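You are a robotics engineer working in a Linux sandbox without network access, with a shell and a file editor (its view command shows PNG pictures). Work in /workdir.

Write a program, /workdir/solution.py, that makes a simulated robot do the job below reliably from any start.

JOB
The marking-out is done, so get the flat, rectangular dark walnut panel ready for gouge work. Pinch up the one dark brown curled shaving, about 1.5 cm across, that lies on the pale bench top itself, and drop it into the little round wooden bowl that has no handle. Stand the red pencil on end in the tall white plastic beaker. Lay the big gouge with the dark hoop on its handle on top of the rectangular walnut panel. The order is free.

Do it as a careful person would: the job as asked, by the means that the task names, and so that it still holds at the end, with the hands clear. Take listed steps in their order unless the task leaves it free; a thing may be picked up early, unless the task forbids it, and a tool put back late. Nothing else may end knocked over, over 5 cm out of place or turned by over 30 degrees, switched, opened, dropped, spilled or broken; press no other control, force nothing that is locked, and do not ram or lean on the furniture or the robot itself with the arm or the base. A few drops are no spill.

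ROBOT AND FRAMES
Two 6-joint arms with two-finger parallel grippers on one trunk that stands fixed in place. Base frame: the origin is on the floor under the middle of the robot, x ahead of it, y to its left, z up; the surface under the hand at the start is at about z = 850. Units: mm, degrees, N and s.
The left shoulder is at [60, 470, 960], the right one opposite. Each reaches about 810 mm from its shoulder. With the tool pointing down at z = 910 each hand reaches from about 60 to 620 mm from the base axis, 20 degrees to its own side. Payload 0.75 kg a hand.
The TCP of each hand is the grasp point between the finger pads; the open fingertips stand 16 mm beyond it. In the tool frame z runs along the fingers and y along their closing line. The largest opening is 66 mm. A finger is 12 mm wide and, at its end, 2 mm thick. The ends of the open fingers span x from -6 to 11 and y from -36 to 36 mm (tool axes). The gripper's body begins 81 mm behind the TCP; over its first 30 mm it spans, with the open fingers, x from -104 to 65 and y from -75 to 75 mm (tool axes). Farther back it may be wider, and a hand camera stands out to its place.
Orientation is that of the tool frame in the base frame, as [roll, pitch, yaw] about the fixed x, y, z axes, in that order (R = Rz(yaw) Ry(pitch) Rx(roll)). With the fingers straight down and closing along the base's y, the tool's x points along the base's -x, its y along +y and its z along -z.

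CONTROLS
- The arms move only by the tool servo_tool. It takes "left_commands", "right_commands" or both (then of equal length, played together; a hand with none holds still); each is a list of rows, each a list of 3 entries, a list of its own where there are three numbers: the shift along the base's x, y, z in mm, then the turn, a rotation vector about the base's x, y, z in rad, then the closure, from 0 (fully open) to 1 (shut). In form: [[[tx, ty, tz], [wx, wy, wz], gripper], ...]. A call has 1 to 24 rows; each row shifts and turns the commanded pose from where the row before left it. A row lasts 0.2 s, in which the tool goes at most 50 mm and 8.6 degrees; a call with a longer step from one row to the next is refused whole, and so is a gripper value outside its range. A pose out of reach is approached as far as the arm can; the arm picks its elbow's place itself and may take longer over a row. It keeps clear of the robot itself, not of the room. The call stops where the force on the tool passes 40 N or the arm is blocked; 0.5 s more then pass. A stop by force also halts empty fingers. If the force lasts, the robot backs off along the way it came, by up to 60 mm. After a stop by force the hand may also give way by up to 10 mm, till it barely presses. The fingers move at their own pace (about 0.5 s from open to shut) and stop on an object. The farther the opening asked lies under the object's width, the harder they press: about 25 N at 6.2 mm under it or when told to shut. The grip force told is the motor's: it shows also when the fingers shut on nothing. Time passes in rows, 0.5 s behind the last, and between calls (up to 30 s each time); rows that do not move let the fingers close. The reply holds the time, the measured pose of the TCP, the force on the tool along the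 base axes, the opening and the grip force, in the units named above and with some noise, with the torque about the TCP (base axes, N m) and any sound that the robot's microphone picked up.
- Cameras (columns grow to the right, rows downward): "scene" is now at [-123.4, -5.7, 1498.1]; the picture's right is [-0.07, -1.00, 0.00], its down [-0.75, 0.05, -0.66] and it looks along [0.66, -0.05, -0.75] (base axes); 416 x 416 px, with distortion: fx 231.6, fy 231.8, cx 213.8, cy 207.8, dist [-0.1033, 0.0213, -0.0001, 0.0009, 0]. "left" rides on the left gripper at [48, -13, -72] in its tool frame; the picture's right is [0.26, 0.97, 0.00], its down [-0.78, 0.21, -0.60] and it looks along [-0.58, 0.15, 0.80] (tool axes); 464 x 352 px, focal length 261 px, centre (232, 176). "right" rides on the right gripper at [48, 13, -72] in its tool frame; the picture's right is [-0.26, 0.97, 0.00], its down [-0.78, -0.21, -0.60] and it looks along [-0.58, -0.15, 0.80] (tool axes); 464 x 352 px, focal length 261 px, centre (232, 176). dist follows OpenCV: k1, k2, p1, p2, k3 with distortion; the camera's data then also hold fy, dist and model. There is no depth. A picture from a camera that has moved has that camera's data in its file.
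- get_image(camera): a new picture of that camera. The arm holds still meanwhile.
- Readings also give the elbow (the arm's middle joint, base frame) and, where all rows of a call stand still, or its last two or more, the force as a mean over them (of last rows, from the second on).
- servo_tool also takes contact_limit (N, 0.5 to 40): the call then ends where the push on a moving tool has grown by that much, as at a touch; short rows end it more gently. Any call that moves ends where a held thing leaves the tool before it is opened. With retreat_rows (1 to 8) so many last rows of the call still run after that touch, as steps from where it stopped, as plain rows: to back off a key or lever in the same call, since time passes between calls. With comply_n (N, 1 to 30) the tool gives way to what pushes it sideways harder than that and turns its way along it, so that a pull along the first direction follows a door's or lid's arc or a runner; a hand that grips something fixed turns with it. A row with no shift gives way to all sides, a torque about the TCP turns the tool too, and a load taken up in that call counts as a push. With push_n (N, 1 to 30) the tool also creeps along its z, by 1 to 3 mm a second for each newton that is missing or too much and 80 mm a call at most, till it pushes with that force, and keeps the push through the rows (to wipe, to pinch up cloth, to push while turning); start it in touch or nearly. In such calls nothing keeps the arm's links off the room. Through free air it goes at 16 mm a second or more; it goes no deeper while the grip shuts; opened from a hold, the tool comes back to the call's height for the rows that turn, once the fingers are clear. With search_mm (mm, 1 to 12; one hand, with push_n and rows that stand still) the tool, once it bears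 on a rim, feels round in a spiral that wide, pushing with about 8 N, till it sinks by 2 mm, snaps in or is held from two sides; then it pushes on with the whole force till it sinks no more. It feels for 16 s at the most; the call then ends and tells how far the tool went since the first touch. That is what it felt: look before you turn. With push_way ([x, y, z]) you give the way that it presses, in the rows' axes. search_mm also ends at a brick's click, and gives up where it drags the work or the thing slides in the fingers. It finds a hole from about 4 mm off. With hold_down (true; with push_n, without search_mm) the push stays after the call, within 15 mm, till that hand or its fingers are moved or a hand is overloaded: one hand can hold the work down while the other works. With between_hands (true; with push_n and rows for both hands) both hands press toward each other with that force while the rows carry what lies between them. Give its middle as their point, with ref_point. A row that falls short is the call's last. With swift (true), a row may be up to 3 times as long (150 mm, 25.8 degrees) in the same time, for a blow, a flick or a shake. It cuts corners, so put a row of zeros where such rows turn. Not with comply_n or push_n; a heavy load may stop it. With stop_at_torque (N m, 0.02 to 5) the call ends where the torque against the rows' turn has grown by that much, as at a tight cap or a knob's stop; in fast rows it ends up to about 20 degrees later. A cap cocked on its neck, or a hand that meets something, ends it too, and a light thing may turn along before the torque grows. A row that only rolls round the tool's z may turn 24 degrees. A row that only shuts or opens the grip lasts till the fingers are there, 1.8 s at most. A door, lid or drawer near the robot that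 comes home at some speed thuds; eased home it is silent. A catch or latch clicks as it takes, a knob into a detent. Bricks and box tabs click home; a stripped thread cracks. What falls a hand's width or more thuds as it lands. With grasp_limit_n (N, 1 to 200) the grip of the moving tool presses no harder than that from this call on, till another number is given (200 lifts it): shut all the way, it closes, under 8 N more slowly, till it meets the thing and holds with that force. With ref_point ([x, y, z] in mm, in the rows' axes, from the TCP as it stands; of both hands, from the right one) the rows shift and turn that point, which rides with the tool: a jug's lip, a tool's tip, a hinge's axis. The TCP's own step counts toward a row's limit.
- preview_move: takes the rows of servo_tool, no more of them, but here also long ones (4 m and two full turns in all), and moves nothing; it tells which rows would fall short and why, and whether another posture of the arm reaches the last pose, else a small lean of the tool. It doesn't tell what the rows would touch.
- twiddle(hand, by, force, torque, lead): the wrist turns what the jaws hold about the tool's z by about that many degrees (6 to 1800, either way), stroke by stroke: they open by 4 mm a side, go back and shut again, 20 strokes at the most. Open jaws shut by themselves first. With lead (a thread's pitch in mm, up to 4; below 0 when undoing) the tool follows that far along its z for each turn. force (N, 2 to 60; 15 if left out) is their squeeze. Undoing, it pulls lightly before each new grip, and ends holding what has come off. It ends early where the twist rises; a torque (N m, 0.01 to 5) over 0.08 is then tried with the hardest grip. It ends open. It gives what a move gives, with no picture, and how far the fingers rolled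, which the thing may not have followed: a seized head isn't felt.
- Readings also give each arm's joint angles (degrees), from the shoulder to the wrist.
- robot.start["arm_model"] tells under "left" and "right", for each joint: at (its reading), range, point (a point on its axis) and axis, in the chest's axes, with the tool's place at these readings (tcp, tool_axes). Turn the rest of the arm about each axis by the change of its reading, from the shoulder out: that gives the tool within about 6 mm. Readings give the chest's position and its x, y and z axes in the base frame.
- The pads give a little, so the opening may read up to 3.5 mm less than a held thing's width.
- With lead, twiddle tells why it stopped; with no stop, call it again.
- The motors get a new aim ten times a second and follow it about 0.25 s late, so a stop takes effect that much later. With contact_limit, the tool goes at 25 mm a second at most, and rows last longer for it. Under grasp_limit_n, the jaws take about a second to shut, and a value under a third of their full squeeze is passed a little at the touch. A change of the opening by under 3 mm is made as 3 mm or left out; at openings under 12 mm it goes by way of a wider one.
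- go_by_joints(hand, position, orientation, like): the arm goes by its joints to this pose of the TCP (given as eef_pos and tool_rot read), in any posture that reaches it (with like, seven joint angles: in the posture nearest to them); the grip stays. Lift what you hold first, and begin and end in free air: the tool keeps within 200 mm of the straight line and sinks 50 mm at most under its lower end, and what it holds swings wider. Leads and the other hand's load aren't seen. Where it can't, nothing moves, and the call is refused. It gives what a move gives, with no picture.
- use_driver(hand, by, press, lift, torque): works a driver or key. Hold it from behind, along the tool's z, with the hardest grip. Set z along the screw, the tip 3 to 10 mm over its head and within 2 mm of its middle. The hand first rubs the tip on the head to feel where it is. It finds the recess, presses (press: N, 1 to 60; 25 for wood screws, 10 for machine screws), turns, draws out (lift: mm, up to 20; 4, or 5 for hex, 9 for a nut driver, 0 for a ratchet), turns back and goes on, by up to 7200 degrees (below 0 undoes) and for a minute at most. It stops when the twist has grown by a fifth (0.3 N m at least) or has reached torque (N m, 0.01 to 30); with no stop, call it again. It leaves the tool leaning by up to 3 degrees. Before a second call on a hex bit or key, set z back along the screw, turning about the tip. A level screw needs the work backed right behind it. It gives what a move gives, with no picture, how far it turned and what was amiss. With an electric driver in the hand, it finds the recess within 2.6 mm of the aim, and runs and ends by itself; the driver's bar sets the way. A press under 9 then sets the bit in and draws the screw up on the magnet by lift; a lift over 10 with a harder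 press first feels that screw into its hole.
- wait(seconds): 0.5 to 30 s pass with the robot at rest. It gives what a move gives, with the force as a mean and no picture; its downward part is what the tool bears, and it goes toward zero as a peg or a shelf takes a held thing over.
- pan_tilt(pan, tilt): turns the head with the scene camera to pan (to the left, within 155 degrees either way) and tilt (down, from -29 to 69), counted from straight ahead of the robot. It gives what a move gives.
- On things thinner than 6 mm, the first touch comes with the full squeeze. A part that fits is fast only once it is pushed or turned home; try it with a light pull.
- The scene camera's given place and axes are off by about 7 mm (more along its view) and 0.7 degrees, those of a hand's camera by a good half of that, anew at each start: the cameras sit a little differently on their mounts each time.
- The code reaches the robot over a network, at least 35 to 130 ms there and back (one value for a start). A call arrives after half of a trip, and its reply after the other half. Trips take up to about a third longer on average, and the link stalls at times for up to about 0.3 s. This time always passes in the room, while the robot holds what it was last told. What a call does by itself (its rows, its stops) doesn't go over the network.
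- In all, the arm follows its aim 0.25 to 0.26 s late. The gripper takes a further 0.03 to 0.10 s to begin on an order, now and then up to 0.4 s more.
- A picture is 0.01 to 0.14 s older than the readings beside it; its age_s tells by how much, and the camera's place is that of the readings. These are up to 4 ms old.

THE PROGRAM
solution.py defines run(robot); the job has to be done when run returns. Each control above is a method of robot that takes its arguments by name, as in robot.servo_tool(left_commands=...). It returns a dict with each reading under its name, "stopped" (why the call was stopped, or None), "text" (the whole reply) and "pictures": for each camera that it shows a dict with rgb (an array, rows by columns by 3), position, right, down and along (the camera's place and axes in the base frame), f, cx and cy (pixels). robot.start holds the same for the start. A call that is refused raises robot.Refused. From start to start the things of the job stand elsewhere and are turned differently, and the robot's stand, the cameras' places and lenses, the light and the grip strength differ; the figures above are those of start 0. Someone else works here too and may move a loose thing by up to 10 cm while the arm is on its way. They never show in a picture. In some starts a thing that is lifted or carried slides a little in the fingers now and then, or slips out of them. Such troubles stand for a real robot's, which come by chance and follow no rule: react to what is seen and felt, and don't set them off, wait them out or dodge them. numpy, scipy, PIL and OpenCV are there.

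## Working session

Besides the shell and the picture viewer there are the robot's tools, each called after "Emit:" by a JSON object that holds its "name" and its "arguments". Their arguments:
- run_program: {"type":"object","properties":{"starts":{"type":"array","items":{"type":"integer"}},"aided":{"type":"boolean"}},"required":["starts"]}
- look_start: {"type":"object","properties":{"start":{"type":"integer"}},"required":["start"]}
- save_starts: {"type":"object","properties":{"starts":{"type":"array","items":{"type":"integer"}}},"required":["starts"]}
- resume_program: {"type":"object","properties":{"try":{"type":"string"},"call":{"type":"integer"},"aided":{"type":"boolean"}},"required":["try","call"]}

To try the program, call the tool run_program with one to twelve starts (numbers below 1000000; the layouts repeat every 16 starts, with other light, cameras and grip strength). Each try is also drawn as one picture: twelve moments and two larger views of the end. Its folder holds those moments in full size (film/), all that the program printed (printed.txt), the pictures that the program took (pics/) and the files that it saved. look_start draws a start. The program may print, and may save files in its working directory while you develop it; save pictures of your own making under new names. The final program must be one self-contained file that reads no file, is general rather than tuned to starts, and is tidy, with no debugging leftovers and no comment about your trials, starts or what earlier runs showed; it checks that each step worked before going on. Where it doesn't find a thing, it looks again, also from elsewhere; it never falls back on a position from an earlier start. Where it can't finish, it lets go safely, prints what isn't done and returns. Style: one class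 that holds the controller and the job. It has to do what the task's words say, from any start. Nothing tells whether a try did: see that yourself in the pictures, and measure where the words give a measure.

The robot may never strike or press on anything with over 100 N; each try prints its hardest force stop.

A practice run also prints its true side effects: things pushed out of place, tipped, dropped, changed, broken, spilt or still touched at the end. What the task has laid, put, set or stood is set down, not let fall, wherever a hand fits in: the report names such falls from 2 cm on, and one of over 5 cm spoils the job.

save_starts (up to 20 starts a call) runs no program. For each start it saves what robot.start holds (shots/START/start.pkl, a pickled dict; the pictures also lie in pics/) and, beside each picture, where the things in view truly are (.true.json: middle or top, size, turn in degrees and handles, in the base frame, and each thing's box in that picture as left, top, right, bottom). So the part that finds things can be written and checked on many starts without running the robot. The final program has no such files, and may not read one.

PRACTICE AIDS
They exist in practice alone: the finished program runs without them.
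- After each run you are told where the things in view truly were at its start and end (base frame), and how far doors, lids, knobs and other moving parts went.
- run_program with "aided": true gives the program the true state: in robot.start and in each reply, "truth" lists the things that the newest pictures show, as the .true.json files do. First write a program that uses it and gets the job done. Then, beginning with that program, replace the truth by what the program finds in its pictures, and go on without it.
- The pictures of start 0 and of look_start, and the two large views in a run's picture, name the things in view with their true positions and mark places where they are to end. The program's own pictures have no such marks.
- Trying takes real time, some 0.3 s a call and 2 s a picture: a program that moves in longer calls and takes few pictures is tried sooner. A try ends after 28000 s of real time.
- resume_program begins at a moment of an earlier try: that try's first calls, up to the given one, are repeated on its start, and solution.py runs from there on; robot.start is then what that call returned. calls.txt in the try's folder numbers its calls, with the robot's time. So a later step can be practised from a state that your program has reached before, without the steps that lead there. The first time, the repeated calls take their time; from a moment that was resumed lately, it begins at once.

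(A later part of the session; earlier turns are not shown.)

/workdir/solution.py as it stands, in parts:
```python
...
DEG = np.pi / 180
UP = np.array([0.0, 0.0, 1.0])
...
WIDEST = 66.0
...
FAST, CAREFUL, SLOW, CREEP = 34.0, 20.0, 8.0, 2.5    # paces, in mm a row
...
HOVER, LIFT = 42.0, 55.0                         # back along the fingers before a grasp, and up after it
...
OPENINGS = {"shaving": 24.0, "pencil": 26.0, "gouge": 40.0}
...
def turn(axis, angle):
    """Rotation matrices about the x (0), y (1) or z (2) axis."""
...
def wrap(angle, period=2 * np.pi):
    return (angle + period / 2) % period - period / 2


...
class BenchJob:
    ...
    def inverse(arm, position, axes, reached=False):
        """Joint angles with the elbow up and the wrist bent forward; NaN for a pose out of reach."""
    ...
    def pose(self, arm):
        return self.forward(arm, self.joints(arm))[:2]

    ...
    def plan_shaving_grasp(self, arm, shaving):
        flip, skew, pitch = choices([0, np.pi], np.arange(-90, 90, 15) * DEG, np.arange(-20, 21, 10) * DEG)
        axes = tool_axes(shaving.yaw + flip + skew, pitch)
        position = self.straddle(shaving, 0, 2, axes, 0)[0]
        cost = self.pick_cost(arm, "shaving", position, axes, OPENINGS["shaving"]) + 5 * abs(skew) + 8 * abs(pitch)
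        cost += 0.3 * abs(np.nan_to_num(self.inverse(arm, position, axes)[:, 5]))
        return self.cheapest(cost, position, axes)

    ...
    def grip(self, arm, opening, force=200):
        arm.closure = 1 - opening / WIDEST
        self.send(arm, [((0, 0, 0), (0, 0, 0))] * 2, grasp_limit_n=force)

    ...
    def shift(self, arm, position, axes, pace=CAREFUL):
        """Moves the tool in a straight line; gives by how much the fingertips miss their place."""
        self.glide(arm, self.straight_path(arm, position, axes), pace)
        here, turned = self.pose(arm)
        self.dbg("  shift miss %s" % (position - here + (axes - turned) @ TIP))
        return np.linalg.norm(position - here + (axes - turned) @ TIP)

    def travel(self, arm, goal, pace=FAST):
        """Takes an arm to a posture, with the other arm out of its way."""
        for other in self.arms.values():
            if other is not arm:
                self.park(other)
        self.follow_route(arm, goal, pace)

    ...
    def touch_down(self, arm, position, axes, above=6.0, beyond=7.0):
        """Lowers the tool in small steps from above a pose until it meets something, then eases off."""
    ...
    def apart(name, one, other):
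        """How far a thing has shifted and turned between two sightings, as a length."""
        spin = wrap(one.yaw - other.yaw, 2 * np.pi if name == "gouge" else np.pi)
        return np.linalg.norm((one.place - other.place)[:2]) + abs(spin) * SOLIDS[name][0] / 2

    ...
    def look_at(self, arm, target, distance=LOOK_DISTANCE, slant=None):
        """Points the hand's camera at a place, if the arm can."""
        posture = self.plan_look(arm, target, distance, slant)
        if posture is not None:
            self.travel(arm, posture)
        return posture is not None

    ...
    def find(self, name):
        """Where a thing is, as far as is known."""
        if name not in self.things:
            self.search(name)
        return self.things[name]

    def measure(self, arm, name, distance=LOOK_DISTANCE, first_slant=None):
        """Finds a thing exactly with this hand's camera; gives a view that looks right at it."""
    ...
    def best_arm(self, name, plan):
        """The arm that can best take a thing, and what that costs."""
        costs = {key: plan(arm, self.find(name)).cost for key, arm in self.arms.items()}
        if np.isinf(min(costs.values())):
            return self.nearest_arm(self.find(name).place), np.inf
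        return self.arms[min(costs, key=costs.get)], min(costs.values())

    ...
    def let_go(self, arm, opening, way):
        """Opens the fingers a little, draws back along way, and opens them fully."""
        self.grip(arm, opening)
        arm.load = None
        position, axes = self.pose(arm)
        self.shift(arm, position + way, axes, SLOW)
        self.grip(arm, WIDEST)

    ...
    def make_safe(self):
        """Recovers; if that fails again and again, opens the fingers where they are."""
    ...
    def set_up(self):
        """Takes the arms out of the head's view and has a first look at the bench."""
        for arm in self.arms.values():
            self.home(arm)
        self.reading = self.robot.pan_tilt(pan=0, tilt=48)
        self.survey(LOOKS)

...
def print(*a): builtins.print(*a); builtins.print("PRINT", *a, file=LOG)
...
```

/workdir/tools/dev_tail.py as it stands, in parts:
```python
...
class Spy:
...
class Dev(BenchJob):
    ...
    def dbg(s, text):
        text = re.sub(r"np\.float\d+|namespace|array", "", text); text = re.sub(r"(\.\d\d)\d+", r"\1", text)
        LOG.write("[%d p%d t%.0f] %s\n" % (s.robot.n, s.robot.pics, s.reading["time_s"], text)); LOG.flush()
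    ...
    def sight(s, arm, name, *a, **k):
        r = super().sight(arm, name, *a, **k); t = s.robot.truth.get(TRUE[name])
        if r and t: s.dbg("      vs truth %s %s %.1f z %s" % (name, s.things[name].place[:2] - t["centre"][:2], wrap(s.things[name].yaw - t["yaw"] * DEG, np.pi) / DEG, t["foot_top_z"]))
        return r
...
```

View /workdir/viz/m.png

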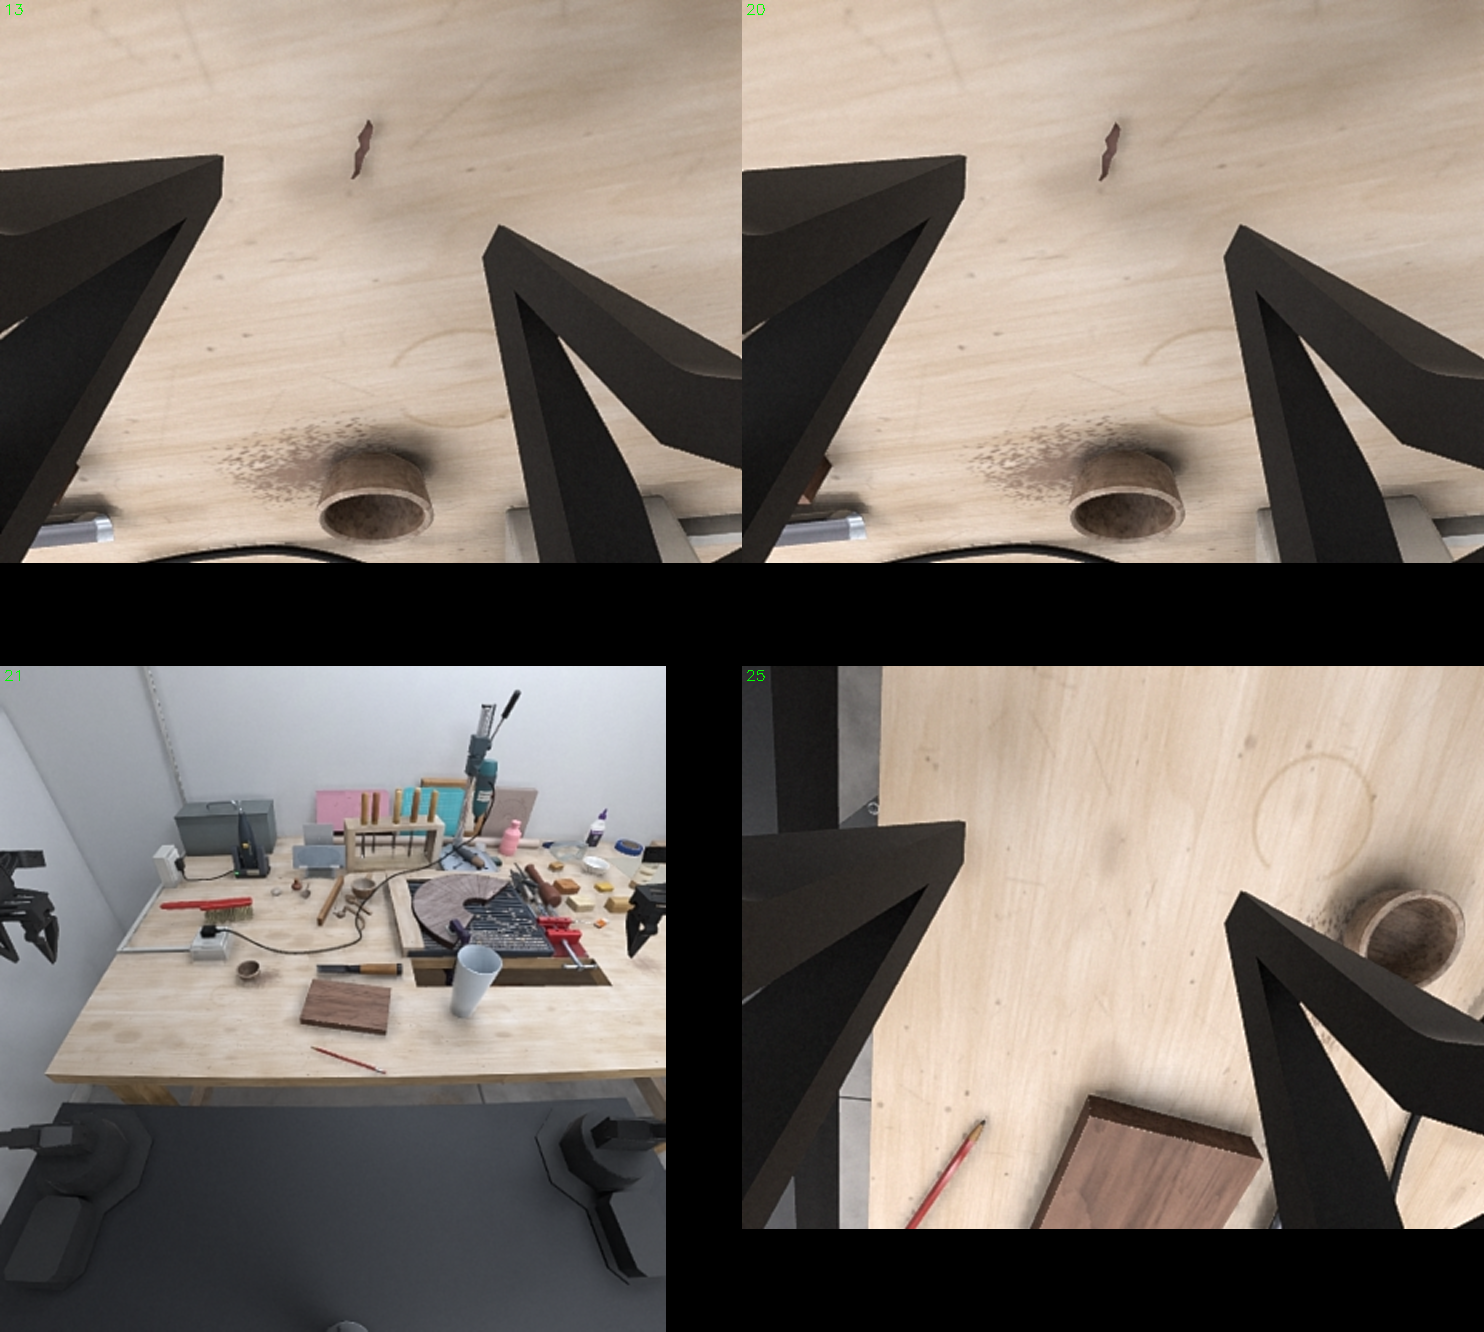

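```bash
cd /workdir; grep -v 'shift miss\|  head' runs/018_start107/log.txt | cut -c1-150 | sed -n 7,60p; cat tools/build.sh; ls tools; cat tools/dev* 2>/dev/null | head -90
```

```text
[12 p5 t24]   cal left target [400. 376. 850.] ties 6 errors [-0.  -0.2  0.4  2.6 -2.7 -0.2  0.6  0.1  0.2]
[14 p6 t28]   hand bowl (fit=(0.79), place=([569., 335., 850.]), yaw=(0.0), seen=(1.0))
[14 p6 t28]       vs truth bowl [  6. -10.] -2.0 z [850.0, 879.0]
[17 p7 t36]   hand shaving (place=([494.7, 308.6, 850. ]), yaw=(1.78), fit=(1.0))
[17 p7 t36]       vs truth shaving [ 5.7 -8.4] -1.4 z [850.0, 855.0]
[19 p8 t38]   hand shaving (place=([494.1, 308.5, 850. ]), yaw=(1.79), fit=(1.0))
[19 p8 t38]       vs truth shaving [ 5.1 -8.5] -1.3 z [850.0, 855.0]
[22 p10 t44]   hand shaving (place=([494.6, 308.2, 850. ]), yaw=(1.81), fit=(1.0))
[22 p10 t44]       vs truth shaving [ 5.6 -8.8] -0.1 z [850.0, 855.0]
[26 p10 t51]   step 4.5 at 4.7 F [2.4, -0.2, 4.5] xy [-0.2 -0.5]
[27 p10 t52]   step 3.0 at 3.4 F [2.4, -0.7, 4.3] xy [ 0.1 -0.5]
[28 p10 t52]   step 1.5 at 1.7 F [1.2, 0.1, 4.7] xy [ 0.1 -0.4]
[29 p10 t53]   step 0.0 at 0.1 F [2.8, -0.6, 6.7] xy [ 0.1 -0.4]
[30 p10 t54]   step -1.5 at 0.0 F [7.5, -0.8, 11.5] xy [ 0.3 -0.4]
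[31 p10 t55]   step -3.0 at -0.1 F [7.9, -1.4, 12.9] xy [ 0.4 -0.4]
[32 p10 t55]   eased 0.1 F [2.3, -1.6, 5.0] xy [ 0.4 -0.4]
[33 p10 t58]   gripped shaving width 0.0 force 2.4 off [ 0.1 -0.   0.9] F [-0.4, 1.6, 3.3]
PRINT A step failed: the shaving is not in the fingers
[41 p11 t69] == put_shaving_in_bowl 1
[44 p12 t79]   hand bowl (fit=(0.87), place=([569., 335., 850.]), yaw=(0.0), seen=(1.0))
[44 p12 t79]       vs truth bowl [  6. -10.] -2.0 z [850.0, 879.0]
[44 p12 t79]   streak 0.00
[46 p13 t82]   hand shaving (place=([508.1, 320.3, 850. ]), yaw=(1.88), fit=(1.0))
[46 p13 t82]       vs truth shaving [ 6.1 -8.7] 0.1 z [850.0, 855.0]
[49 p15 t89]   hand shaving (place=([508.4, 320.3, 850. ]), yaw=(1.89), fit=(1.0))
[49 p15 t89]       vs truth shaving [ 6.4 -8.7] 0.4 z [850.0, 855.0]
[53 p15 t96]   step 4.5 at 2.5 F [-1.2, 1.7, 2.1] xy [-1.  -0.2]
[54 p15 t97]   step 3.0 at 1.8 F [-2.9, 1.7, 3.1] xy [-1.8 -0.1]
[55 p15 t98]   step 1.5 at 1.5 F [0.4, 0.7, 4.5] xy [-1.1 -0.1]
[56 p15 t99]   step 0.0 at 0.6 F [1.9, 0.2, 5.7] xy [-0.5 -0.5]
[57 p15 t99]   step -1.5 at -0.4 F [0.9, 0.7, 6.6] xy [-0.7 -0.1]
[58 p15 t100]   step -3.0 at -0.5 F [3.2, 0.1, 10.7] xy [-0.5 -0.1]
[59 p15 t101]   eased -0.0 F [-4.8, 1.5, 2.3] xy [-0.7 -0.1]
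[60 p15 t103]   gripped shaving width 3.2 force 17.8 off [-1.4  0.  -0.4] F [-9.9, 3.9, -0.1]
[64 p16 t112]   hand bowl (fit=(0.84), place=([568., 336., 850.]), yaw=(0.0), seen=(0.96))
[64 p16 t112]       vs truth bowl [ 5. -9.] -2.0 z [850.0, 879.0]
[69 p16 t122] == put_shaving_in_bowl 2
[73 p17 t131]   hand bowl (fit=(0.85), place=([569., 336., 850.]), yaw=(0.0), seen=(1.0))
[73 p17 t131]       vs truth bowl [ 6. -9.] -2.0 z [850.0, 879.0]
[73 p17 t131]   streak 3.48
[73 p17 t131] == stand_pencil_in_beaker 0
[83 p21 t154]   cal right target [ 400. -376.  850.] ties 6 errors [-0.   0.3 -0.5  0.4  1.9 -1.1 -1.   1.4  1.9]
[85 p22 t159]   hand beaker (fit=(0.63), place=([ 342., -191.,  850.]), yaw=(0.0), seen=(1.0))
[85 p22 t159]       vs truth beaker [-5.  3.] 31.0 z [850.0, 1015.0]
[85 p22 t159]   beaker red [0, 0, 0, 0, 0]
[89 p23 t173]   hand pencil (fit=(0.91), place=([329.,   6., 850.]), yaw=(1.74), seen=(1.0))
[89 p23 t173]       vs truth pencil [ 0. -1.] -1.2 z [850.0, 858.0]
[96 p26 t195]   hand pencil (fit=(0.91), place=([329.,   6., 850.]), yaw=(1.74), seen=(1.0))
[96 p26 t195]       vs truth pencil [ 0. -1.] -1.2 z [850.0, 858.0]
[98 p27 t202]   hand pencil (fit=(0.47), place=([330.,   1., 850.]), yaw=(1.74), seen=(0.82))
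[98 p27 t202]       vs truth pencil [ 1. -6.] -1.2 z [850.0, 858.0]
[102 p27 t209]   step 4.5 at 2.1 F [3.3, -4.9, 3.9] xy [-0.3 -0.7]
[103 p27 t210]   step 3.0 at -0.0 F [3.4, -7.5, 3.9] xy [-0.7  0.1]
[104 p27 t210]   step 1.5 at -0.6 F [3.0, -5.3, 4.7] xy [-0.5 -0.3]
#!/bin/bash
cd /workdir
if [ "$1" = final ]; then cat src/*.py | grep -v 'self\.dbg' > solution.py; else cat src/[0-8]*.py tools/dev_tail.py > solution.py; fi
python -m py_compile solution.py && wc -l solution.py
build.sh
cal1.py
cal2.py
cal3.py
dev_tail.py
fing.py
fing2.py
fric.py
grid.py
gview.py
kin.py
lags.py
lay.py
mont.py
offl.py
pp.py
probe_base.py
pv.py
sum.py
t_bowl.py
t_bowl_view.py
t_cal.py
t_geo.py
t_held.py
t_inbowl.py
t_plan.py
t_scene.py
t_shav.py
t_streak.py
t_streak2.py
t_tone.py


import pickle, time, traceback, re, builtins
LOG = open("log.txt", "w")
def print(*a): builtins.print(*a); builtins.print("PRINT", *a, file=LOG)
np.set_printoptions(precision=1, suppress=True, linewidth=220)
class Spy:
    def __init__(s, robot): s.r = robot; s.n = 0; s.truth = {}; s.pics = 0; s.calls = []
    def __getattr__(s, k):
        a = getattr(s.r, k)
        if k in ("start", "Refused"): return a
        def f(**kw):
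            r = a(**kw); s.n += 1
            if k == "get_image": s.pics += 1
            else: s.calls.append((s.n, k, kw, {q: v for q, v in r.items() if q not in ("pictures", "truth")}))
            if r.get("stopped"): LOG.write("   STOP %s\n" % {q: v for q, v in r.items() if "force" in q or "width" in q or "pos" in q})
            for t in r.get("truth") or []: s.truth[t["name"]] = t
            return r
        return f
TRUE = {'panel': 'walnut panel', 'gouge': 'hooped carving gouge', 'pencil': 'pencil', 'bowl': 'small wooden bowl', 'beaker': 'white plastic beaker', 'shaving': 'curled shaving'}
class Dev(BenchJob):
    saved = []
    def dbg(s, text):
        text = re.sub(r"np\.float\d+|namespace|array", "", text); text = re.sub(r"(\.\d\d)\d+", r"\1", text)
        LOG.write("[%d p%d t%.0f] %s\n" % (s.robot.n, s.robot.pics, s.reading["time_s"], text)); LOG.flush()
    def keep(s, v):
        d = dict(vars(v)); a = d.pop("arm"); d["rgb"] = d["rgb"].astype(np.uint8); d["hand"] = a and a.name
        d["things"] = {k: dict(vars(t)) for k, t in s.things.items()}; d["truth"] = dict(s.robot.truth); d["n"] = s.robot.n; d["pic"] = s.robot.pics
        d["arms"] = {k: dict(errors=a.errors.copy(), pose=s.pose(a), opening=a.opening, load=a.load and dict(vars(a.load)), cal=a.tips is not None) for k, a in s.arms.items()}
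        d["shift"] = s.scene_shift.copy(); d["offsets"] = dict(s.offsets)
        s.saved.append(d); return v
    def hand_view(s, arm): return s.keep(super().hand_view(arm))
    def scene_view(s): return s.keep(super().scene_view())
    def sight(s, arm, name, *a, **k):
        r = super().sight(arm, name, *a, **k); t = s.robot.truth.get(TRUE[name])
        if r and t: s.dbg("      vs truth %s %s %.1f z %s" % (name, s.things[name].place[:2] - t["centre"][:2], wrap(s.things[name].yaw - t["yaw"] * DEG, np.pi) / DEG, t["foot_top_z"]))
        return r
def run(robot):
    job = Dev(Spy(robot))
    try: job.run()
    except Exception: print(traceback.format_exc())
    finally:
        print("calls", job.robot.n, "pics", job.robot.pics, "time", job.reading["time_s"], "cpu %.0f" % time.process_time())
        pickle.dump(dict(views=job.saved, start=robot.start, calls=job.robot.calls), open("log.pkl", "wb"))
```

```bash
cd /workdir; cat > tools/exp_grip.py <<'EOF'
import numpy as np
VARIANT = "@V@"
def run(robot):
    def go(op, lim, rows=2, shift=(0,0,0)):
        kw = {} if lim is None else dict(grasp_limit_n=lim)
        r = robot.servo_tool(left_commands=[[list(shift),[0,0,0],1-op/66]]*rows, **kw)
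        print(op, lim, "t", r["time_s"], "w", r["left_width"], "f", r["left_finger_force"], r["left_eef_pos"], r["left_wrist_force"], r["stopped"])
        return r
    print(robot.start["left_eef_pos"], robot.start["left_width"])
    steps = eval(VARIANT)
    for op, lim in steps: go(op, lim)
    go(op, None, 8, (0,0,5))
    go(op, None, 3)
    r = robot.get_image(camera="left")
    print([ (t["name"], t["centre"], t["foot_top_z"]) for t in r.get("truth", []) if "shav" in t["name"]])
EOF
sed 's/@V@/[(0,15)]/' tools/exp_grip.py > solution.py
```

```text
(no output)
```

Emit:
{"name": "resume_program", "arguments": {"try": "018_start97", "call": 73, "aided": true}}

```text
start 97: the program ran to its end; ended at 145 s after 4 calls; force stops 0; side effects: walnut curl is still touched; picture: runs/019_start97/film.png
truly, at the start (base frame, mm): curled shaving middle [349.0, 277.0, 853.0], turned -27.0 degrees; small wooden bowl middle [537.0, 245.0, 864.0], turned 83.0 degrees; pencil middle [274.0, -10.0, 854.0], turned 67.0 degrees; white plastic beaker middle [413.0, -287.0, 933.0], turned 175.0 degrees; hooped carving gouge middle [545.0, -45.0, 863.0], turned 88.0 degrees; walnut panel middle [421.0, -11.0, 861.0], turned -100.0 degrees; drill plug middle [650.0, 370.0, 905.0], turned 0.0 degrees
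truly, at the end (base frame, mm): curled shaving middle [346.0, 279.0, 880.0], turned -32.0 degrees; small wooden bowl middle [537.0, 245.0, 864.0], turned 83.0 degrees; pencil middle [274.0, -10.0, 854.0], turned 67.0 degrees; white plastic beaker middle [413.0, -287.0, 933.0], turned 175.0 degrees; hooped carving gouge middle [545.0, -45.0, 863.0], turned 88.0 degrees; walnut panel middle [421.0, -11.0, 861.0], turned -100.0 degrees; drill plug middle [650.0, 370.0, 905.0], turned 0.0 degrees
[355.2, 276.1, 866.3] 23.4
0 15 t 141.6 w 3.5 f 17.2 [355.8, 278.6, 866.3] [-2.3, 3.1, 4.6] None
0 None t 143.8 w 3.1 f 16.7 [349.4, 278.5, 892.2] [-0.5, 0.2, -10.3] None
0 None t 144.9 w 3.1 f 15.7 [349.8, 278.3, 892.7] [-0.7, 0.3, -9.8] None
[('curled shaving', [346.0, 279.0, 880.0], [877.0, 883.0])]
```

```bash
cd /workdir; cat > tools/exp_pinch.py <<'EOF'

VARIANTS = @V@
def run(robot):
    s = Dev(Spy(robot)); s.keep = lambda v: v
    rng = np.random.default_rng(int(abs(robot.start["left_eef_pos"][0] * 10)))
    global EASE
    try:
        s.set_up(); s.find("bowl")
        arm, _ = s.best_arm("shaving", s.plan_shaving_grasp)
        s.measure(arm, "shaving")
        for k in range(@N@):
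            name = list(VARIANTS)[(k + int(abs(robot.start["left_eef_pos"][0] * 10))) % len(VARIANTS)]
            steps, EASE = VARIANTS[name]
            try:
                for _ in range(3):
                    planned = s.things["shaving"]; g = s.plan_shaving_grasp(arm, planned)
                    s.travel(arm, s.inverse(arm, g.position - HOVER * g.axes[:, 2], g.axes))
                    if s.sight(arm, "shaving", 40) and s.apart("shaving", s.things["shaving"], planned) < 14: break
                    s.measure(arm, "shaving")
                thing = s.things["shaving"]
                skew = rng.normal() * 8 * DEG; along, across = rng.normal(size=2) * [2.0, 1.0]
                spin = turn(2, wrap(thing.yaw - planned.yaw, np.pi) + skew)
                position, axes = thing.place + spin @ (g.position - planned.place), spin @ g.axes
                position = position + along * axes[:, 0] * [1, 1, 0] + across * axes[:, 1] * [1, 1, 0]
                s.grip(arm, OPENINGS["shaving"])
                s.touch_down(arm, position, axes)
                p0 = s.pose(arm)[0]; f0 = s.reading[arm.name + "_wrist_force"][2]
                for op, lim in steps: s.grip(arm, op, lim)
                p1 = s.pose(arm)[0]; w, f = arm.opening, s.reading[arm.name + "_finger_force"]
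                text = "RES %s skew %.0f along %.1f across %.1f z0 %.1f F0 %.1f move %s w %.1f f %.1f" % (name, skew / DEG, along, across, (p0 - position)[2], f0, (p1 - p0) @ axes, w, f)
                try:
                    s.shift(arm, position + 25 * UP, axes, SLOW)
                    text += " lifted %.1f" % arm.opening
                    s.shift(arm, p1 + 4 * UP, axes, SLOW); s.shift(arm, p1 + 1 * UP, axes, CREEP)
                except RuntimeError as e:
                    text += " SLIP " + str(e)[:60]
                s.dbg(text)
                s.let_go(arm, 24, -HOVER * axes[:, 2])
            except RuntimeError as e:
                s.dbg("RES error %s" % e); s.make_safe(); s.measure(arm, "shaving")
    except Exception: print(traceback.format_exc()[-200:])
EOF
mk(){ cat src/[0-8]*.py tools/dev_tail.py > solution.py; sed "s/@V@/$1/; s/@N@/$2/" tools/exp_pinch.py >> solution.py; }
mk 'dict(A=([(0,15)],2.5), B=([(0,6)],2.5), C=([(1.5,200)],2.5), H=([(0,200)],2.5))' 20; python -m py_compile solution.py
```

```text
(no output)
```

Emit:
{"name": "run_program", "arguments": {"starts": [97,107,100,104], "aided": true}}

```text
start 97: the program ran to its end; ended at 250 s after 129 calls; force stops 0; side effects: walnut curl on the floor; walnut curl was dropped, not set down; picture: runs/020_start97/film.png
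truly, at the start (base frame, mm): curled shaving middle [349.0, 277.0, 853.0], turned -27.0 degrees; small wooden bowl middle [537.0, 245.0, 864.0], turned 83.0 degrees; pencil middle [274.0, -10.0, 854.0], turned 67.0 degrees; white plastic beaker middle [413.0, -287.0, 933.0], turned 175.0 degrees; hooped carving gouge middle [545.0, -45.0, 863.0], turned 88.0 degrees; walnut panel middle [421.0, -11.0, 861.0], turned -100.0 degrees; drill plug middle [650.0, 370.0, 905.0], turned 0.0 degrees
truly, at the end (base frame, mm): small wooden bowl middle [537.0, 245.0, 864.0], turned 83.0 degrees; pencil middle [274.0, -10.0, 854.0], turned 67.0 degrees; white plastic beaker middle [413.0, -287.0, 933.0], turned 175.0 degrees; hooped carving gouge middle [545.0, -45.0, 863.0], turned 88.0 degrees; walnut panel middle [421.0, -11.0, 861.0], turned -100.0 degrees; one-hand bar clamp middle [631.0, -315.0, 789.0], turned 10.0 degrees; wood shaving middle [652.0, -523.0, 878.0], turned -50.0 degrees; wood shaving middle [694.0, -467.0, 878.0], turned -92.0 degrees; clamp release lever middle [564.0, -327.0, 779.0], turned to -0.0 degrees (shut 0.0, open 18.0); sliding clamp jaw middle [596.0, -321.0, 770.0], slid to -0.5 (shut -88.0, open 85.0); wood shaving middle [735.0, -472.0, 878.0], turned -93.0 degrees; clamp trigger middle [544.0, -331.0, 719.0], turned to -0.0 degrees (shut 0.0, open 18.0); vice handle middle [664.0, -654.0, 868.0], turned to 3734.0 degrees (shut 0.0, open 6300.0); vice jaw middle [690.0, -653.0, 875.0], slid to 41.5 (shut 0.0, open 70.0); fan-shaped walnut board middle [795.0, -396.0, 889.0], turned -90.0 degrees
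truly, parts that move: clamp release lever turns from 0 (shut) to 18 (open) degrees: -0 at the start, -0 to -0 on the way, -0 at the end; sliding clamp jaw slides from -88 (shut) to 85 (open) mm: -0.5 at the start, -0.5 to -0.5 on the way, -0.5 at the end; vice handle turns from 0 (shut) to 6300 (open) degrees: 3734 at the start, 3734 to 3734 on the way, 3734 at the end; vice jaw slides from 0 (shut) to 70 (open) mm: 41.5 at the start, 41.5 to 41.5 on the way, 41.5 at the end; clamp trigger turns from 0 (shut) to 18 (open) degrees: -0 at the start, -0 to -0 on the way, -0 at the end
in measure
    self.search(name)
    ~~~~~~~~~~~^^^^^^
  File "solution.py", line 1050, in search
    raise LookupError("the %s is not to be found" % name)
LookupError: the shaving is not to be found

start 107: the program ran to its end; ended at 297 s after 168 calls; force stops 0; side effects: none; picture: runs/020_start107/film.png
truly, at the start (base frame, mm): small wooden bowl middle [563.0, 345.0, 864.0], turned 2.0 degrees; pencil middle [329.0, 7.0, 854.0], turned 101.0 degrees; white plastic beaker middle [347.0, -194.0, 933.0], turned 149.0 degrees; hooped carving gouge middle [605.0, 112.0, 863.0], turned 104.0 degrees; walnut panel middle [448.0, 85.0, 861.0], turned -82.0 degrees
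truly, at the end (base frame, mm): small wooden bowl middle [567.0, 350.0, 864.0], turned 4.0 degrees; pencil middle [329.0, 7.0, 854.0], turned 101.0 degrees; white plastic beaker middle [347.0, -194.0, 933.0], turned 149.0 degrees; hooped carving gouge middle [605.0, 112.0, 863.0], turned 104.0 degrees; walnut panel middle [448.0, 85.0, 861.0], turned -82.0 degrees; wood shaving middle [702.0, -373.0, 878.0], turned -50.0 degrees; vice handle middle [714.0, -504.0, 868.0], turned to 3734.0 degrees (shut 0.0, open 6300.0); vice jaw middle [740.0, -503.0, 875.0], slid to 41.5 (shut 0.0, open 70.0); clamp release lever middle [614.0, -177.0, 779.0], turned to -0.0 degrees (shut 0.0, open 18.0); one-hand bar clamp middle [681.0, -165.0, 789.0], turned 10.0 degrees
truly, parts that move: sliding clamp jaw slides from -88 (shut) to 85 (open) mm: -0.5 at the start, -0.5 to -0.5 on the way, -0.5 at the end; clamp release lever turns from 0 (shut) to 18 (open) degrees: -0 at the start, -0 to -0 on the way, -0 at the end; vice handle turns from 0 (shut) to 6300 (open) degrees: 3734 at the start, 3734 to 3734 on the way, 3734 at the end; vice jaw slides from 0 (shut) to 70 (open) mm: 41.5 at the start, 41.5 to 41.5 on the way, 41.5 at the end; clamp trigger turns from 0 (shut) to 18 (open) degrees: -0 at the start, -0 to -0 on the way, -0 at the end
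in measure
    self.search(name)
    ~~~~~~~~~~~^^^^^^
  File "solution.py", line 1050, in search
    raise LookupError("the %s is not to be found" % name)
LookupError: the shaving is not to be found

start 100: the program ran to its end; ended at 798 s after 468 calls; force stops 0; side effects: none; picture: runs/020_start100/film.png
truly, at the start (base frame, mm): small wooden bowl middle [548.0, 317.0, 864.0], turned 45.0 degrees; pencil middle [347.0, -69.0, 854.0], turned 3.0 degrees; white plastic beaker middle [495.0, -273.0, 933.0], turned 151.0 degrees; hooped carving gouge middle [553.0, 107.0, 863.0], turned 86.0 degrees; walnut panel middle [367.0, 134.0, 861.0], turned -1.0 degrees
truly, at the end (base frame, mm): curled shaving middle [534.0, 127.0, 853.0], turned 24.0 degrees; small wooden bowl middle [548.0, 317.0, 864.0], turned 45.0 degrees; pencil middle [347.0, -69.0, 854.0], turned 3.0 degrees; white plastic beaker middle [495.0, -273.0, 933.0], turned 151.0 degrees; hooped carving gouge middle [553.0, 107.0, 863.0], turned 86.0 degrees; walnut panel middle [377.0, 65.0, 861.0], turned 2.0 degrees; drill plug middle [700.0, 420.0, 905.0], turned 0.0 degrees; whittled bird blank middle [850.0, 53.0, 864.0], turned -67.0 degrees; curved offcut middle [842.0, 10.0, 852.0], turned -90.0 degrees
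truly, parts that move: clamp release lever turns from 0 (shut) to 18 (open) degrees: -0 at the start, -0 to -0 on the way, -0 at the end; sliding clamp jaw slides from -88 (shut) to 85 (open) mm: -0.5 at the start, -0.5 to -0.5 on the way, -0.5 at the end; vice handle turns from 0 (shut) to 6300 (open) degrees: 3734 at the start, 3734 to 3734 on the way, 3734 at the end; vice jaw slides from 0 (shut) to 70 (open) mm: 41.5 at the start, 41.5 to 41.5 on the way, 41.5 at the end

start 104: the program ran to its end; ended at 579 s after 413 calls; force stops 0; side effects: none; picture: runs/020_start104/film.png
truly, at the start (base frame, mm): small wooden bowl middle [520.0, 382.0, 864.0], turned -62.0 degrees; pencil middle [321.0, -97.0, 854.0], turned 171.0 degrees; white plastic beaker middle [431.0, -215.0, 933.0], turned -71.0 degrees; hooped carving gouge middle [557.0, 76.0, 863.0], turned 109.0 degrees; walnut panel middle [401.0, 101.0, 861.0], turned -93.0 degrees
truly, at the end (base frame, mm): curled shaving middle [352.0, 607.0, 851.0], turned -50.0 degrees; pencil middle [321.0, -97.0, 854.0], turned 171.0 degrees; white plastic beaker middle [431.0, -215.0, 933.0], turned -71.0 degrees; hooped carving gouge middle [557.0, 76.0, 863.0], turned 109.0 degrees; walnut panel middle [401.0, 101.0, 861.0], turned -93.0 degrees; hand brush middle [800.0, 520.0, 889.0], turned -82.0 degrees; curved offcut middle [792.0, 60.0, 852.0], turned -90.0 degrees
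```

```bash
cd /workdir; for s in 97 107 100 104; do echo == $s; grep -h 'RES\|vs truth shaving' runs/020_start$s/log.txt | grep RES | cut -c1-170; done
```

```text
== 97
[38 p11 t65] RES B skew -12 along 1.1 across -0.3 z0 -0.4 F0 5.6 move [ 0.9  1.  -0.1] w 0.0 f 13.3 lifted 0.0
== 107
[33 p8 t55] RES H skew -3 along -1.3 across 0.1 z0 0.5 F0 4.3 move [-0.2  0.3 -0. ] w 0.0 f 25.1 lifted 0.0
[62 p12 t99] RES A skew -8 along 2.7 across 0.6 z0 -0.5 F0 0.2 move [-0.4 -0.3  0.2] w 0.0 f 22.4 lifted 0.0
[81 p13 t123] RES B skew 1 along 4.3 across 1.1 z0 -0.8 F0 4.2 move [-0.5  0.6  0.2] w 0.0 f 0.6 lifted 0.0
== 100
[34 p8 t59] RES A skew -9 along -0.4 across -0.4 z0 -0.6 F0 5.2 move [ 0.   0.4 -0.1] w 3.3 f 15.0 lifted 3.3
[53 p9 t84] RES B skew -8 along 1.7 across -0.0 z0 -0.2 F0 1.6 move [-0.4  0.8  0.1] w 3.7 f 8.5 lifted 3.7
[72 p10 t108] RES C skew -2 along 2.1 across -0.1 z0 -0.6 F0 5.6 move [-0.4  0.2 -0.1] w 3.3 f 8.1 lifted 3.3
[91 p11 t132] RES H skew -5 along -1.3 across 2.3 z0 -0.3 F0 2.4 move [-0.2  1.2  0.3] w 3.0 f 24.9 lifted 3.0
[116 p14 t174] RES A skew -9 along -2.1 across -0.4 z0 -1.0 F0 4.6 move [-0.4 -1.7  0.3] w 4.4 f 15.0 lifted 4.4
[136 p15 t200] RES B skew 3 along -2.6 across 0.9 z0 -1.4 F0 4.5 move [ 0.2 -0.4  0. ] w 4.4 f 6.1 lifted 4.8
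[156 p16 t226] RES C skew -2 along 0.5 across 1.2 z0 -1.3 F0 6.8 move [-0.1 -0.8  0. ] w 4.4 f 13.3 lifted 4.4
[176 p17 t250] RES H skew -5 along -0.2 across 0.3 z0 -1.0 F0 5.9 move [ 0.3 -0.4  0.3] w 4.1 f 25.0 lifted 4.1
[196 p18 t275] RES A skew -4 along 2.1 across 1.3 z0 -0.9 F0 4.2 move [-0.3 -1.1  0.2] w 4.4 f 15.6 lifted 4.4
[215 p19 t304] RES B skew 6 along 1.5 across 0.9 z0 -1.0 F0 8.1 move [ 0.1 -1.9 -0. ] w 4.4 f 24.5 lifted 4.8
[235 p20 t332] RES C skew 2 along 1.4 across -2.5 z0 -0.9 F0 5.2 move [ 0.2 -0.3  0.1] w 4.4 f 12.5 lifted 4.4
[257 p21 t368] RES H skew 10 along 3.1 across -0.7 z0 -1.1 F0 4.4 move [-0.3  1.  -0.2] w 4.1 f 25.1 lifted 4.1
[278 p22 t398] RES A skew 6 along -5.5 across -1.2 z0 -0.8 F0 0.5 move [-0.6  0.9 -0.1] w 0.0 f 6.0 lifted 0.0
[307 p27 t445] RES B skew -10 along 1.4 across -0.7 z0 -1.4 F0 -0.3 move [0.2 0.2 0.1] w 4.4 f 6.6 lifted 4.4
[329 p28 t475] RES C skew 10 along 1.1 across -0.9 z0 -1.5 F0 6.0 move [ 0.1  0.6 -0.1] w 1.9 f 0.1 lifted 1.9
[336 p30 t488] RES error no clear way for the left arm
[372 p42 t574] RES error no clear way for the left arm
[400 p50 t640] RES error no clear way for the left arm
[417 p55 t675] RES error no clear way for the left arm
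[433 p60 t709] RES error no clear way for the left arm
== 104
[39 p11 t67] RES B skew -8 along 3.6 across -0.9 z0 -0.7 F0 2.8 move [-0.4 -1.5  0.1] w 3.8 f 6.8 lifted 3.8
[58 p12 t91] RES C skew 8 along 1.7 across -1.6 z0 -0.7 F0 7.4 move [-0.1 -0.6  0. ] w 3.7 f 8.6 lifted 3.7
[78 p13 t117] RES H skew 5 along -2.9 across -0.1 z0 -0.9 F0 -1.8 move [ 0.4 -0.9 -0.3] w 4.2 f 20.5 lifted 4.2
[98 p14 t142] RES A skew 2 along -3.8 across 0.1 z0 -0.9 F0 6.9 move [-0.1 -2.1 -0.1] w 4.2 f 16.9 lifted 4.2
[118 p15 t168] RES B skew 2 along -1.5 across 1.1 z0 -0.8 F0 0.7 move [-0.2 -0.7 -0. ] w 4.6 f 6.0 lifted 4.6
[138 p16 t194] RES C skew 9 along -0.5 across 1.3 z0 -1.0 F0 3.2 move [ 0.5 -1.2 -0.2] w 4.5 f 10.5 lifted 4.5
[157 p17 t219] RES H skew 0 along 1.9 across 0.2 z0 -1.0 F0 2.2 move [-0.7 -0.7  0.2] w 4.2 f 20.4 lifted 4.2
[176 p18 t245] RES A skew -17 along -1.0 across -0.3 z0 -0.9 F0 5.1 move [ 0.7 -1.5  0.2] w 4.2 f 20.1 lifted 4.2
[196 p19 t274] RES B skew -0 along -0.8 across 1.7 z0 -0.9 F0 3.7 move [-0.1 -1.7  0. ] w 4.5 f 6.7 lifted 4.6
[215 p20 t298] RES C skew -2 along 0.6 across 0.4 z0 -1.0 F0 4.1 move [ 0.1 -1.7  0.1] w 4.6 f 12.5 lifted 4.6
[234 p21 t323] RES H skew 0 along -1.3 across -1.0 z0 -0.6 F0 2.4 move [-0.1 -0.5  0. ] w 4.2 f 20.1 lifted 4.2
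[254 p22 t349] RES A skew -15 along -0.2 across -0.2 z0 -1.0 F0 6.2 move [ 0.  -1.8 -0.1] w 4.3 f 14.4 lifted 4.3
[273 p23 t376] RES B skew 2 along -2.8 across 0.6 z0 -0.8 F0 4.8 move [ 1.2 -1.9  0. ] w 0.2 f 13.6 lifted 0.2
[293 p24 t410] RES C skew 8 along 1.6 across -0.4 z0 -0.0 F0 3.6 move [-0.   1.  -0.3] w 5.1 f 12.1 lifted 5.1
[312 p25 t434] RES H skew -7 along -4.7 across -0.7 z0 0.6 F0 5.0 move [ 0.2  0.7 -0.3] w 4.2 f 19.8 lifted 4.2
[331 p26 t466] RES A skew 3 along 0.8 across 0.4 z0 0.7 F0 4.4 move [-0.2 -1.  -0.1] w 5.0 f 19.6 lifted 5.0
[349 p27 t496] RES B skew 7 along 2.5 across -2.1 z0 0.6 F0 9.0 move [ 0.  -1.3 -0.1] w 12.6 f 3.3 lifted 0.0
[372 p30 t526] RES C skew -8 along -0.6 across 0.9 z0 0.1 F0 0.6 move [ 0.5 -1.7  0.2] w 4.5 f 10.5 lifted 4.5
[391 p31 t550] RES H skew 7 along -1.8 across -1.8 z0 0.0 F0 5.5 move [ 0.3 -1.5 -0. ] w 3.4 f 19.8 lifted 3.4
[410 p32 t574] RES A skew -8 along -1.2 across -1.0 z0 -0.1 F0 5.1 move [-1.2 -1.8 -0.4] w 0.0 f 9.5 lifted 0.0
```

```bash
cd /workdir; python - <<'EOF'
t=open('tools/exp_pinch.py').read()
t=t.replace('''                    s.measure(arm, "shaving")
                thing''','''                    if not (s.look_at(arm, planned.place) and s.sight(arm, "shaving")): s.dbg("RES LOST"); return
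                thing''')
t=t.replace('''s.dbg("RES error %s" % e); s.make_safe(); s.measure(arm, "shaving")''','''s.dbg("RES error %s" % e); return''')
t=t.replace('''for op, lim in steps: s.grip(arm, op, lim)''','''for op, lim in steps:
                    if isinstance(op, tuple):
                        arm.closure = 1 - op[-1] / WIDEST
                        s.reading = s.robot.servo_tool(**{arm.name + "_commands": [[[0, 0, 0], [0, 0, 0], 1 - o / WIDEST] for o in op]}, grasp_limit_n=lim)
                        arm.opening = s.reading[arm.name + "_width"]
                    else: s.grip(arm, op, lim)''')
t=t.replace('''                    text += " lifted %.1f" % arm.opening''','''                    text += " lifted %.1f f %.1f" % (arm.opening, s.reading[arm.name + "_finger_force"])''')
open('tools/exp_pinch.py','w').write(t)
EOF
cat > tools/mkexp.sh <<'EOF'
#!/bin/bash
cd /workdir; cat src/[0-8]*.py tools/dev_tail.py > solution.py; sed "s/@V@/$1/; s/@N@/$2/" tools/exp_pinch.py >> solution.py; python -m py_compile solution.py
EOF
chmod +x tools/mkexp.sh; tools/mkexp.sh 'dict(D=([(2.3,200)],2.5), E=([((12,9,5.7,2.3,2.3),200)],2.5))' 16
```

```text
(no output)
```

Emit:
{"name": "run_program", "arguments": {"starts": [97,107,100,104], "aided": true}}

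```text
start 97: the program ran to its end; ended at 341 s after 245 calls; force stops 0; side effects: walnut curl on the floor; walnut curl was dropped, not set down; picture: runs/021_start97/film.png
truly, at the start (base frame, mm): curled shaving middle [349.0, 277.0, 853.0], turned -27.0 degrees; small wooden bowl middle [537.0, 245.0, 864.0], turned 83.0 degrees; pencil middle [274.0, -10.0, 854.0], turned 67.0 degrees; white plastic beaker middle [413.0, -287.0, 933.0], turned 175.0 degrees; hooped carving gouge middle [545.0, -45.0, 863.0], turned 88.0 degrees; walnut panel middle [421.0, -11.0, 861.0], turned -100.0 degrees; drill plug middle [650.0, 370.0, 905.0], turned 0.0 degrees
truly, at the end (base frame, mm): curled shaving middle [261.0, 232.0, 15.0], turned -117.0 degrees; small wooden bowl middle [537.0, 245.0, 864.0], turned 83.0 degrees; pencil middle [274.0, -10.0, 854.0], turned 67.0 degrees; white plastic beaker middle [413.0, -287.0, 933.0], turned 175.0 degrees; hooped carving gouge middle [545.0, -45.0, 863.0], turned 88.0 degrees; walnut panel middle [421.0, -11.0, 861.0], turned -100.0 degrees; drill plug middle [650.0, 370.0, 905.0], turned 0.0 degrees

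start 107: the program ran to its end; ended at 429 s after 214 calls; force stops 0; side effects: none; picture: runs/021_start107/film.png
truly, at the start (base frame, mm): small wooden bowl middle [563.0, 345.0, 864.0], turned 2.0 degrees; pencil middle [329.0, 7.0, 854.0], turned 101.0 degrees; white plastic beaker middle [347.0, -194.0, 933.0], turned 149.0 degrees; hooped carving gouge middle [605.0, 112.0, 863.0], turned 104.0 degrees; walnut panel middle [448.0, 85.0, 861.0], turned -82.0 degrees
truly, at the end (base frame, mm): curled shaving middle [515.0, 335.0, 851.0], turned -40.0 degrees; small wooden bowl middle [592.0, 414.0, 864.0], turned 3.0 degrees; pencil middle [329.0, 7.0, 854.0], turned 101.0 degrees; white plastic beaker middle [347.0, -194.0, 933.0], turned 149.0 degrees; hooped carving gouge middle [605.0, 112.0, 863.0], turned 104.0 degrees; walnut panel middle [448.0, 85.0, 861.0], turned -82.0 degrees; hand brush middle [850.0, 570.0, 889.0], turned -82.0 degrees; curved offcut middle [842.0, 110.0, 852.0], turned -90.0 degrees

start 100: the program ran to its end; ended at 477 s after 328 calls; force stops 0; side effects: none; picture: runs/021_start100/film.png
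truly, at the start (base frame, mm): small wooden bowl middle [548.0, 317.0, 864.0], turned 45.0 degrees; pencil middle [347.0, -69.0, 854.0], turned 3.0 degrees; white plastic beaker middle [495.0, -273.0, 933.0], turned 151.0 degrees; hooped carving gouge middle [553.0, 107.0, 863.0], turned 86.0 degrees; walnut panel middle [367.0, 134.0, 861.0], turned -1.0 degrees
truly, at the end (base frame, mm): curled shaving middle [441.0, 227.0, 852.0], turned -56.0 degrees; small wooden bowl middle [548.0, 317.0, 864.0], turned 45.0 degrees; pencil middle [347.0, -69.0, 854.0], turned 3.0 degrees; white plastic beaker middle [495.0, -273.0, 933.0], turned 151.0 degrees; hooped carving gouge middle [553.0, 107.0, 863.0], turned 86.0 degrees; walnut panel middle [374.0, 51.0, 861.0], turned 2.0 degrees

start 104: the program ran to its end; ended at 504 s after 331 calls; force stops 0; side effects: none; picture: runs/021_start104/film.png
truly, at the start (base frame, mm): small wooden bowl middle [520.0, 382.0, 864.0], turned -62.0 degrees; pencil middle [321.0, -97.0, 854.0], turned 171.0 degrees; white plastic beaker middle [431.0, -215.0, 933.0], turned -71.0 degrees; hooped carving gouge middle [557.0, 76.0, 863.0], turned 109.0 degrees; walnut panel middle [401.0, 101.0, 861.0], turned -93.0 degrees
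truly, at the end (base frame, mm): curled shaving middle [420.0, 288.0, 852.0], turned 69.0 degrees; pencil middle [321.0, -97.0, 854.0], turned 171.0 degrees; white plastic beaker middle [431.0, -215.0, 933.0], turned -71.0 degrees; hooped carving gouge middle [557.0, 76.0, 863.0], turned 109.0 degrees; walnut panel middle [401.0, 101.0, 861.0], turned -93.0 degrees; whittled bird blank middle [800.0, 103.0, 864.0], turned -67.0 degrees; hand brush middle [800.0, 520.0, 889.0], turned -82.0 degrees
```

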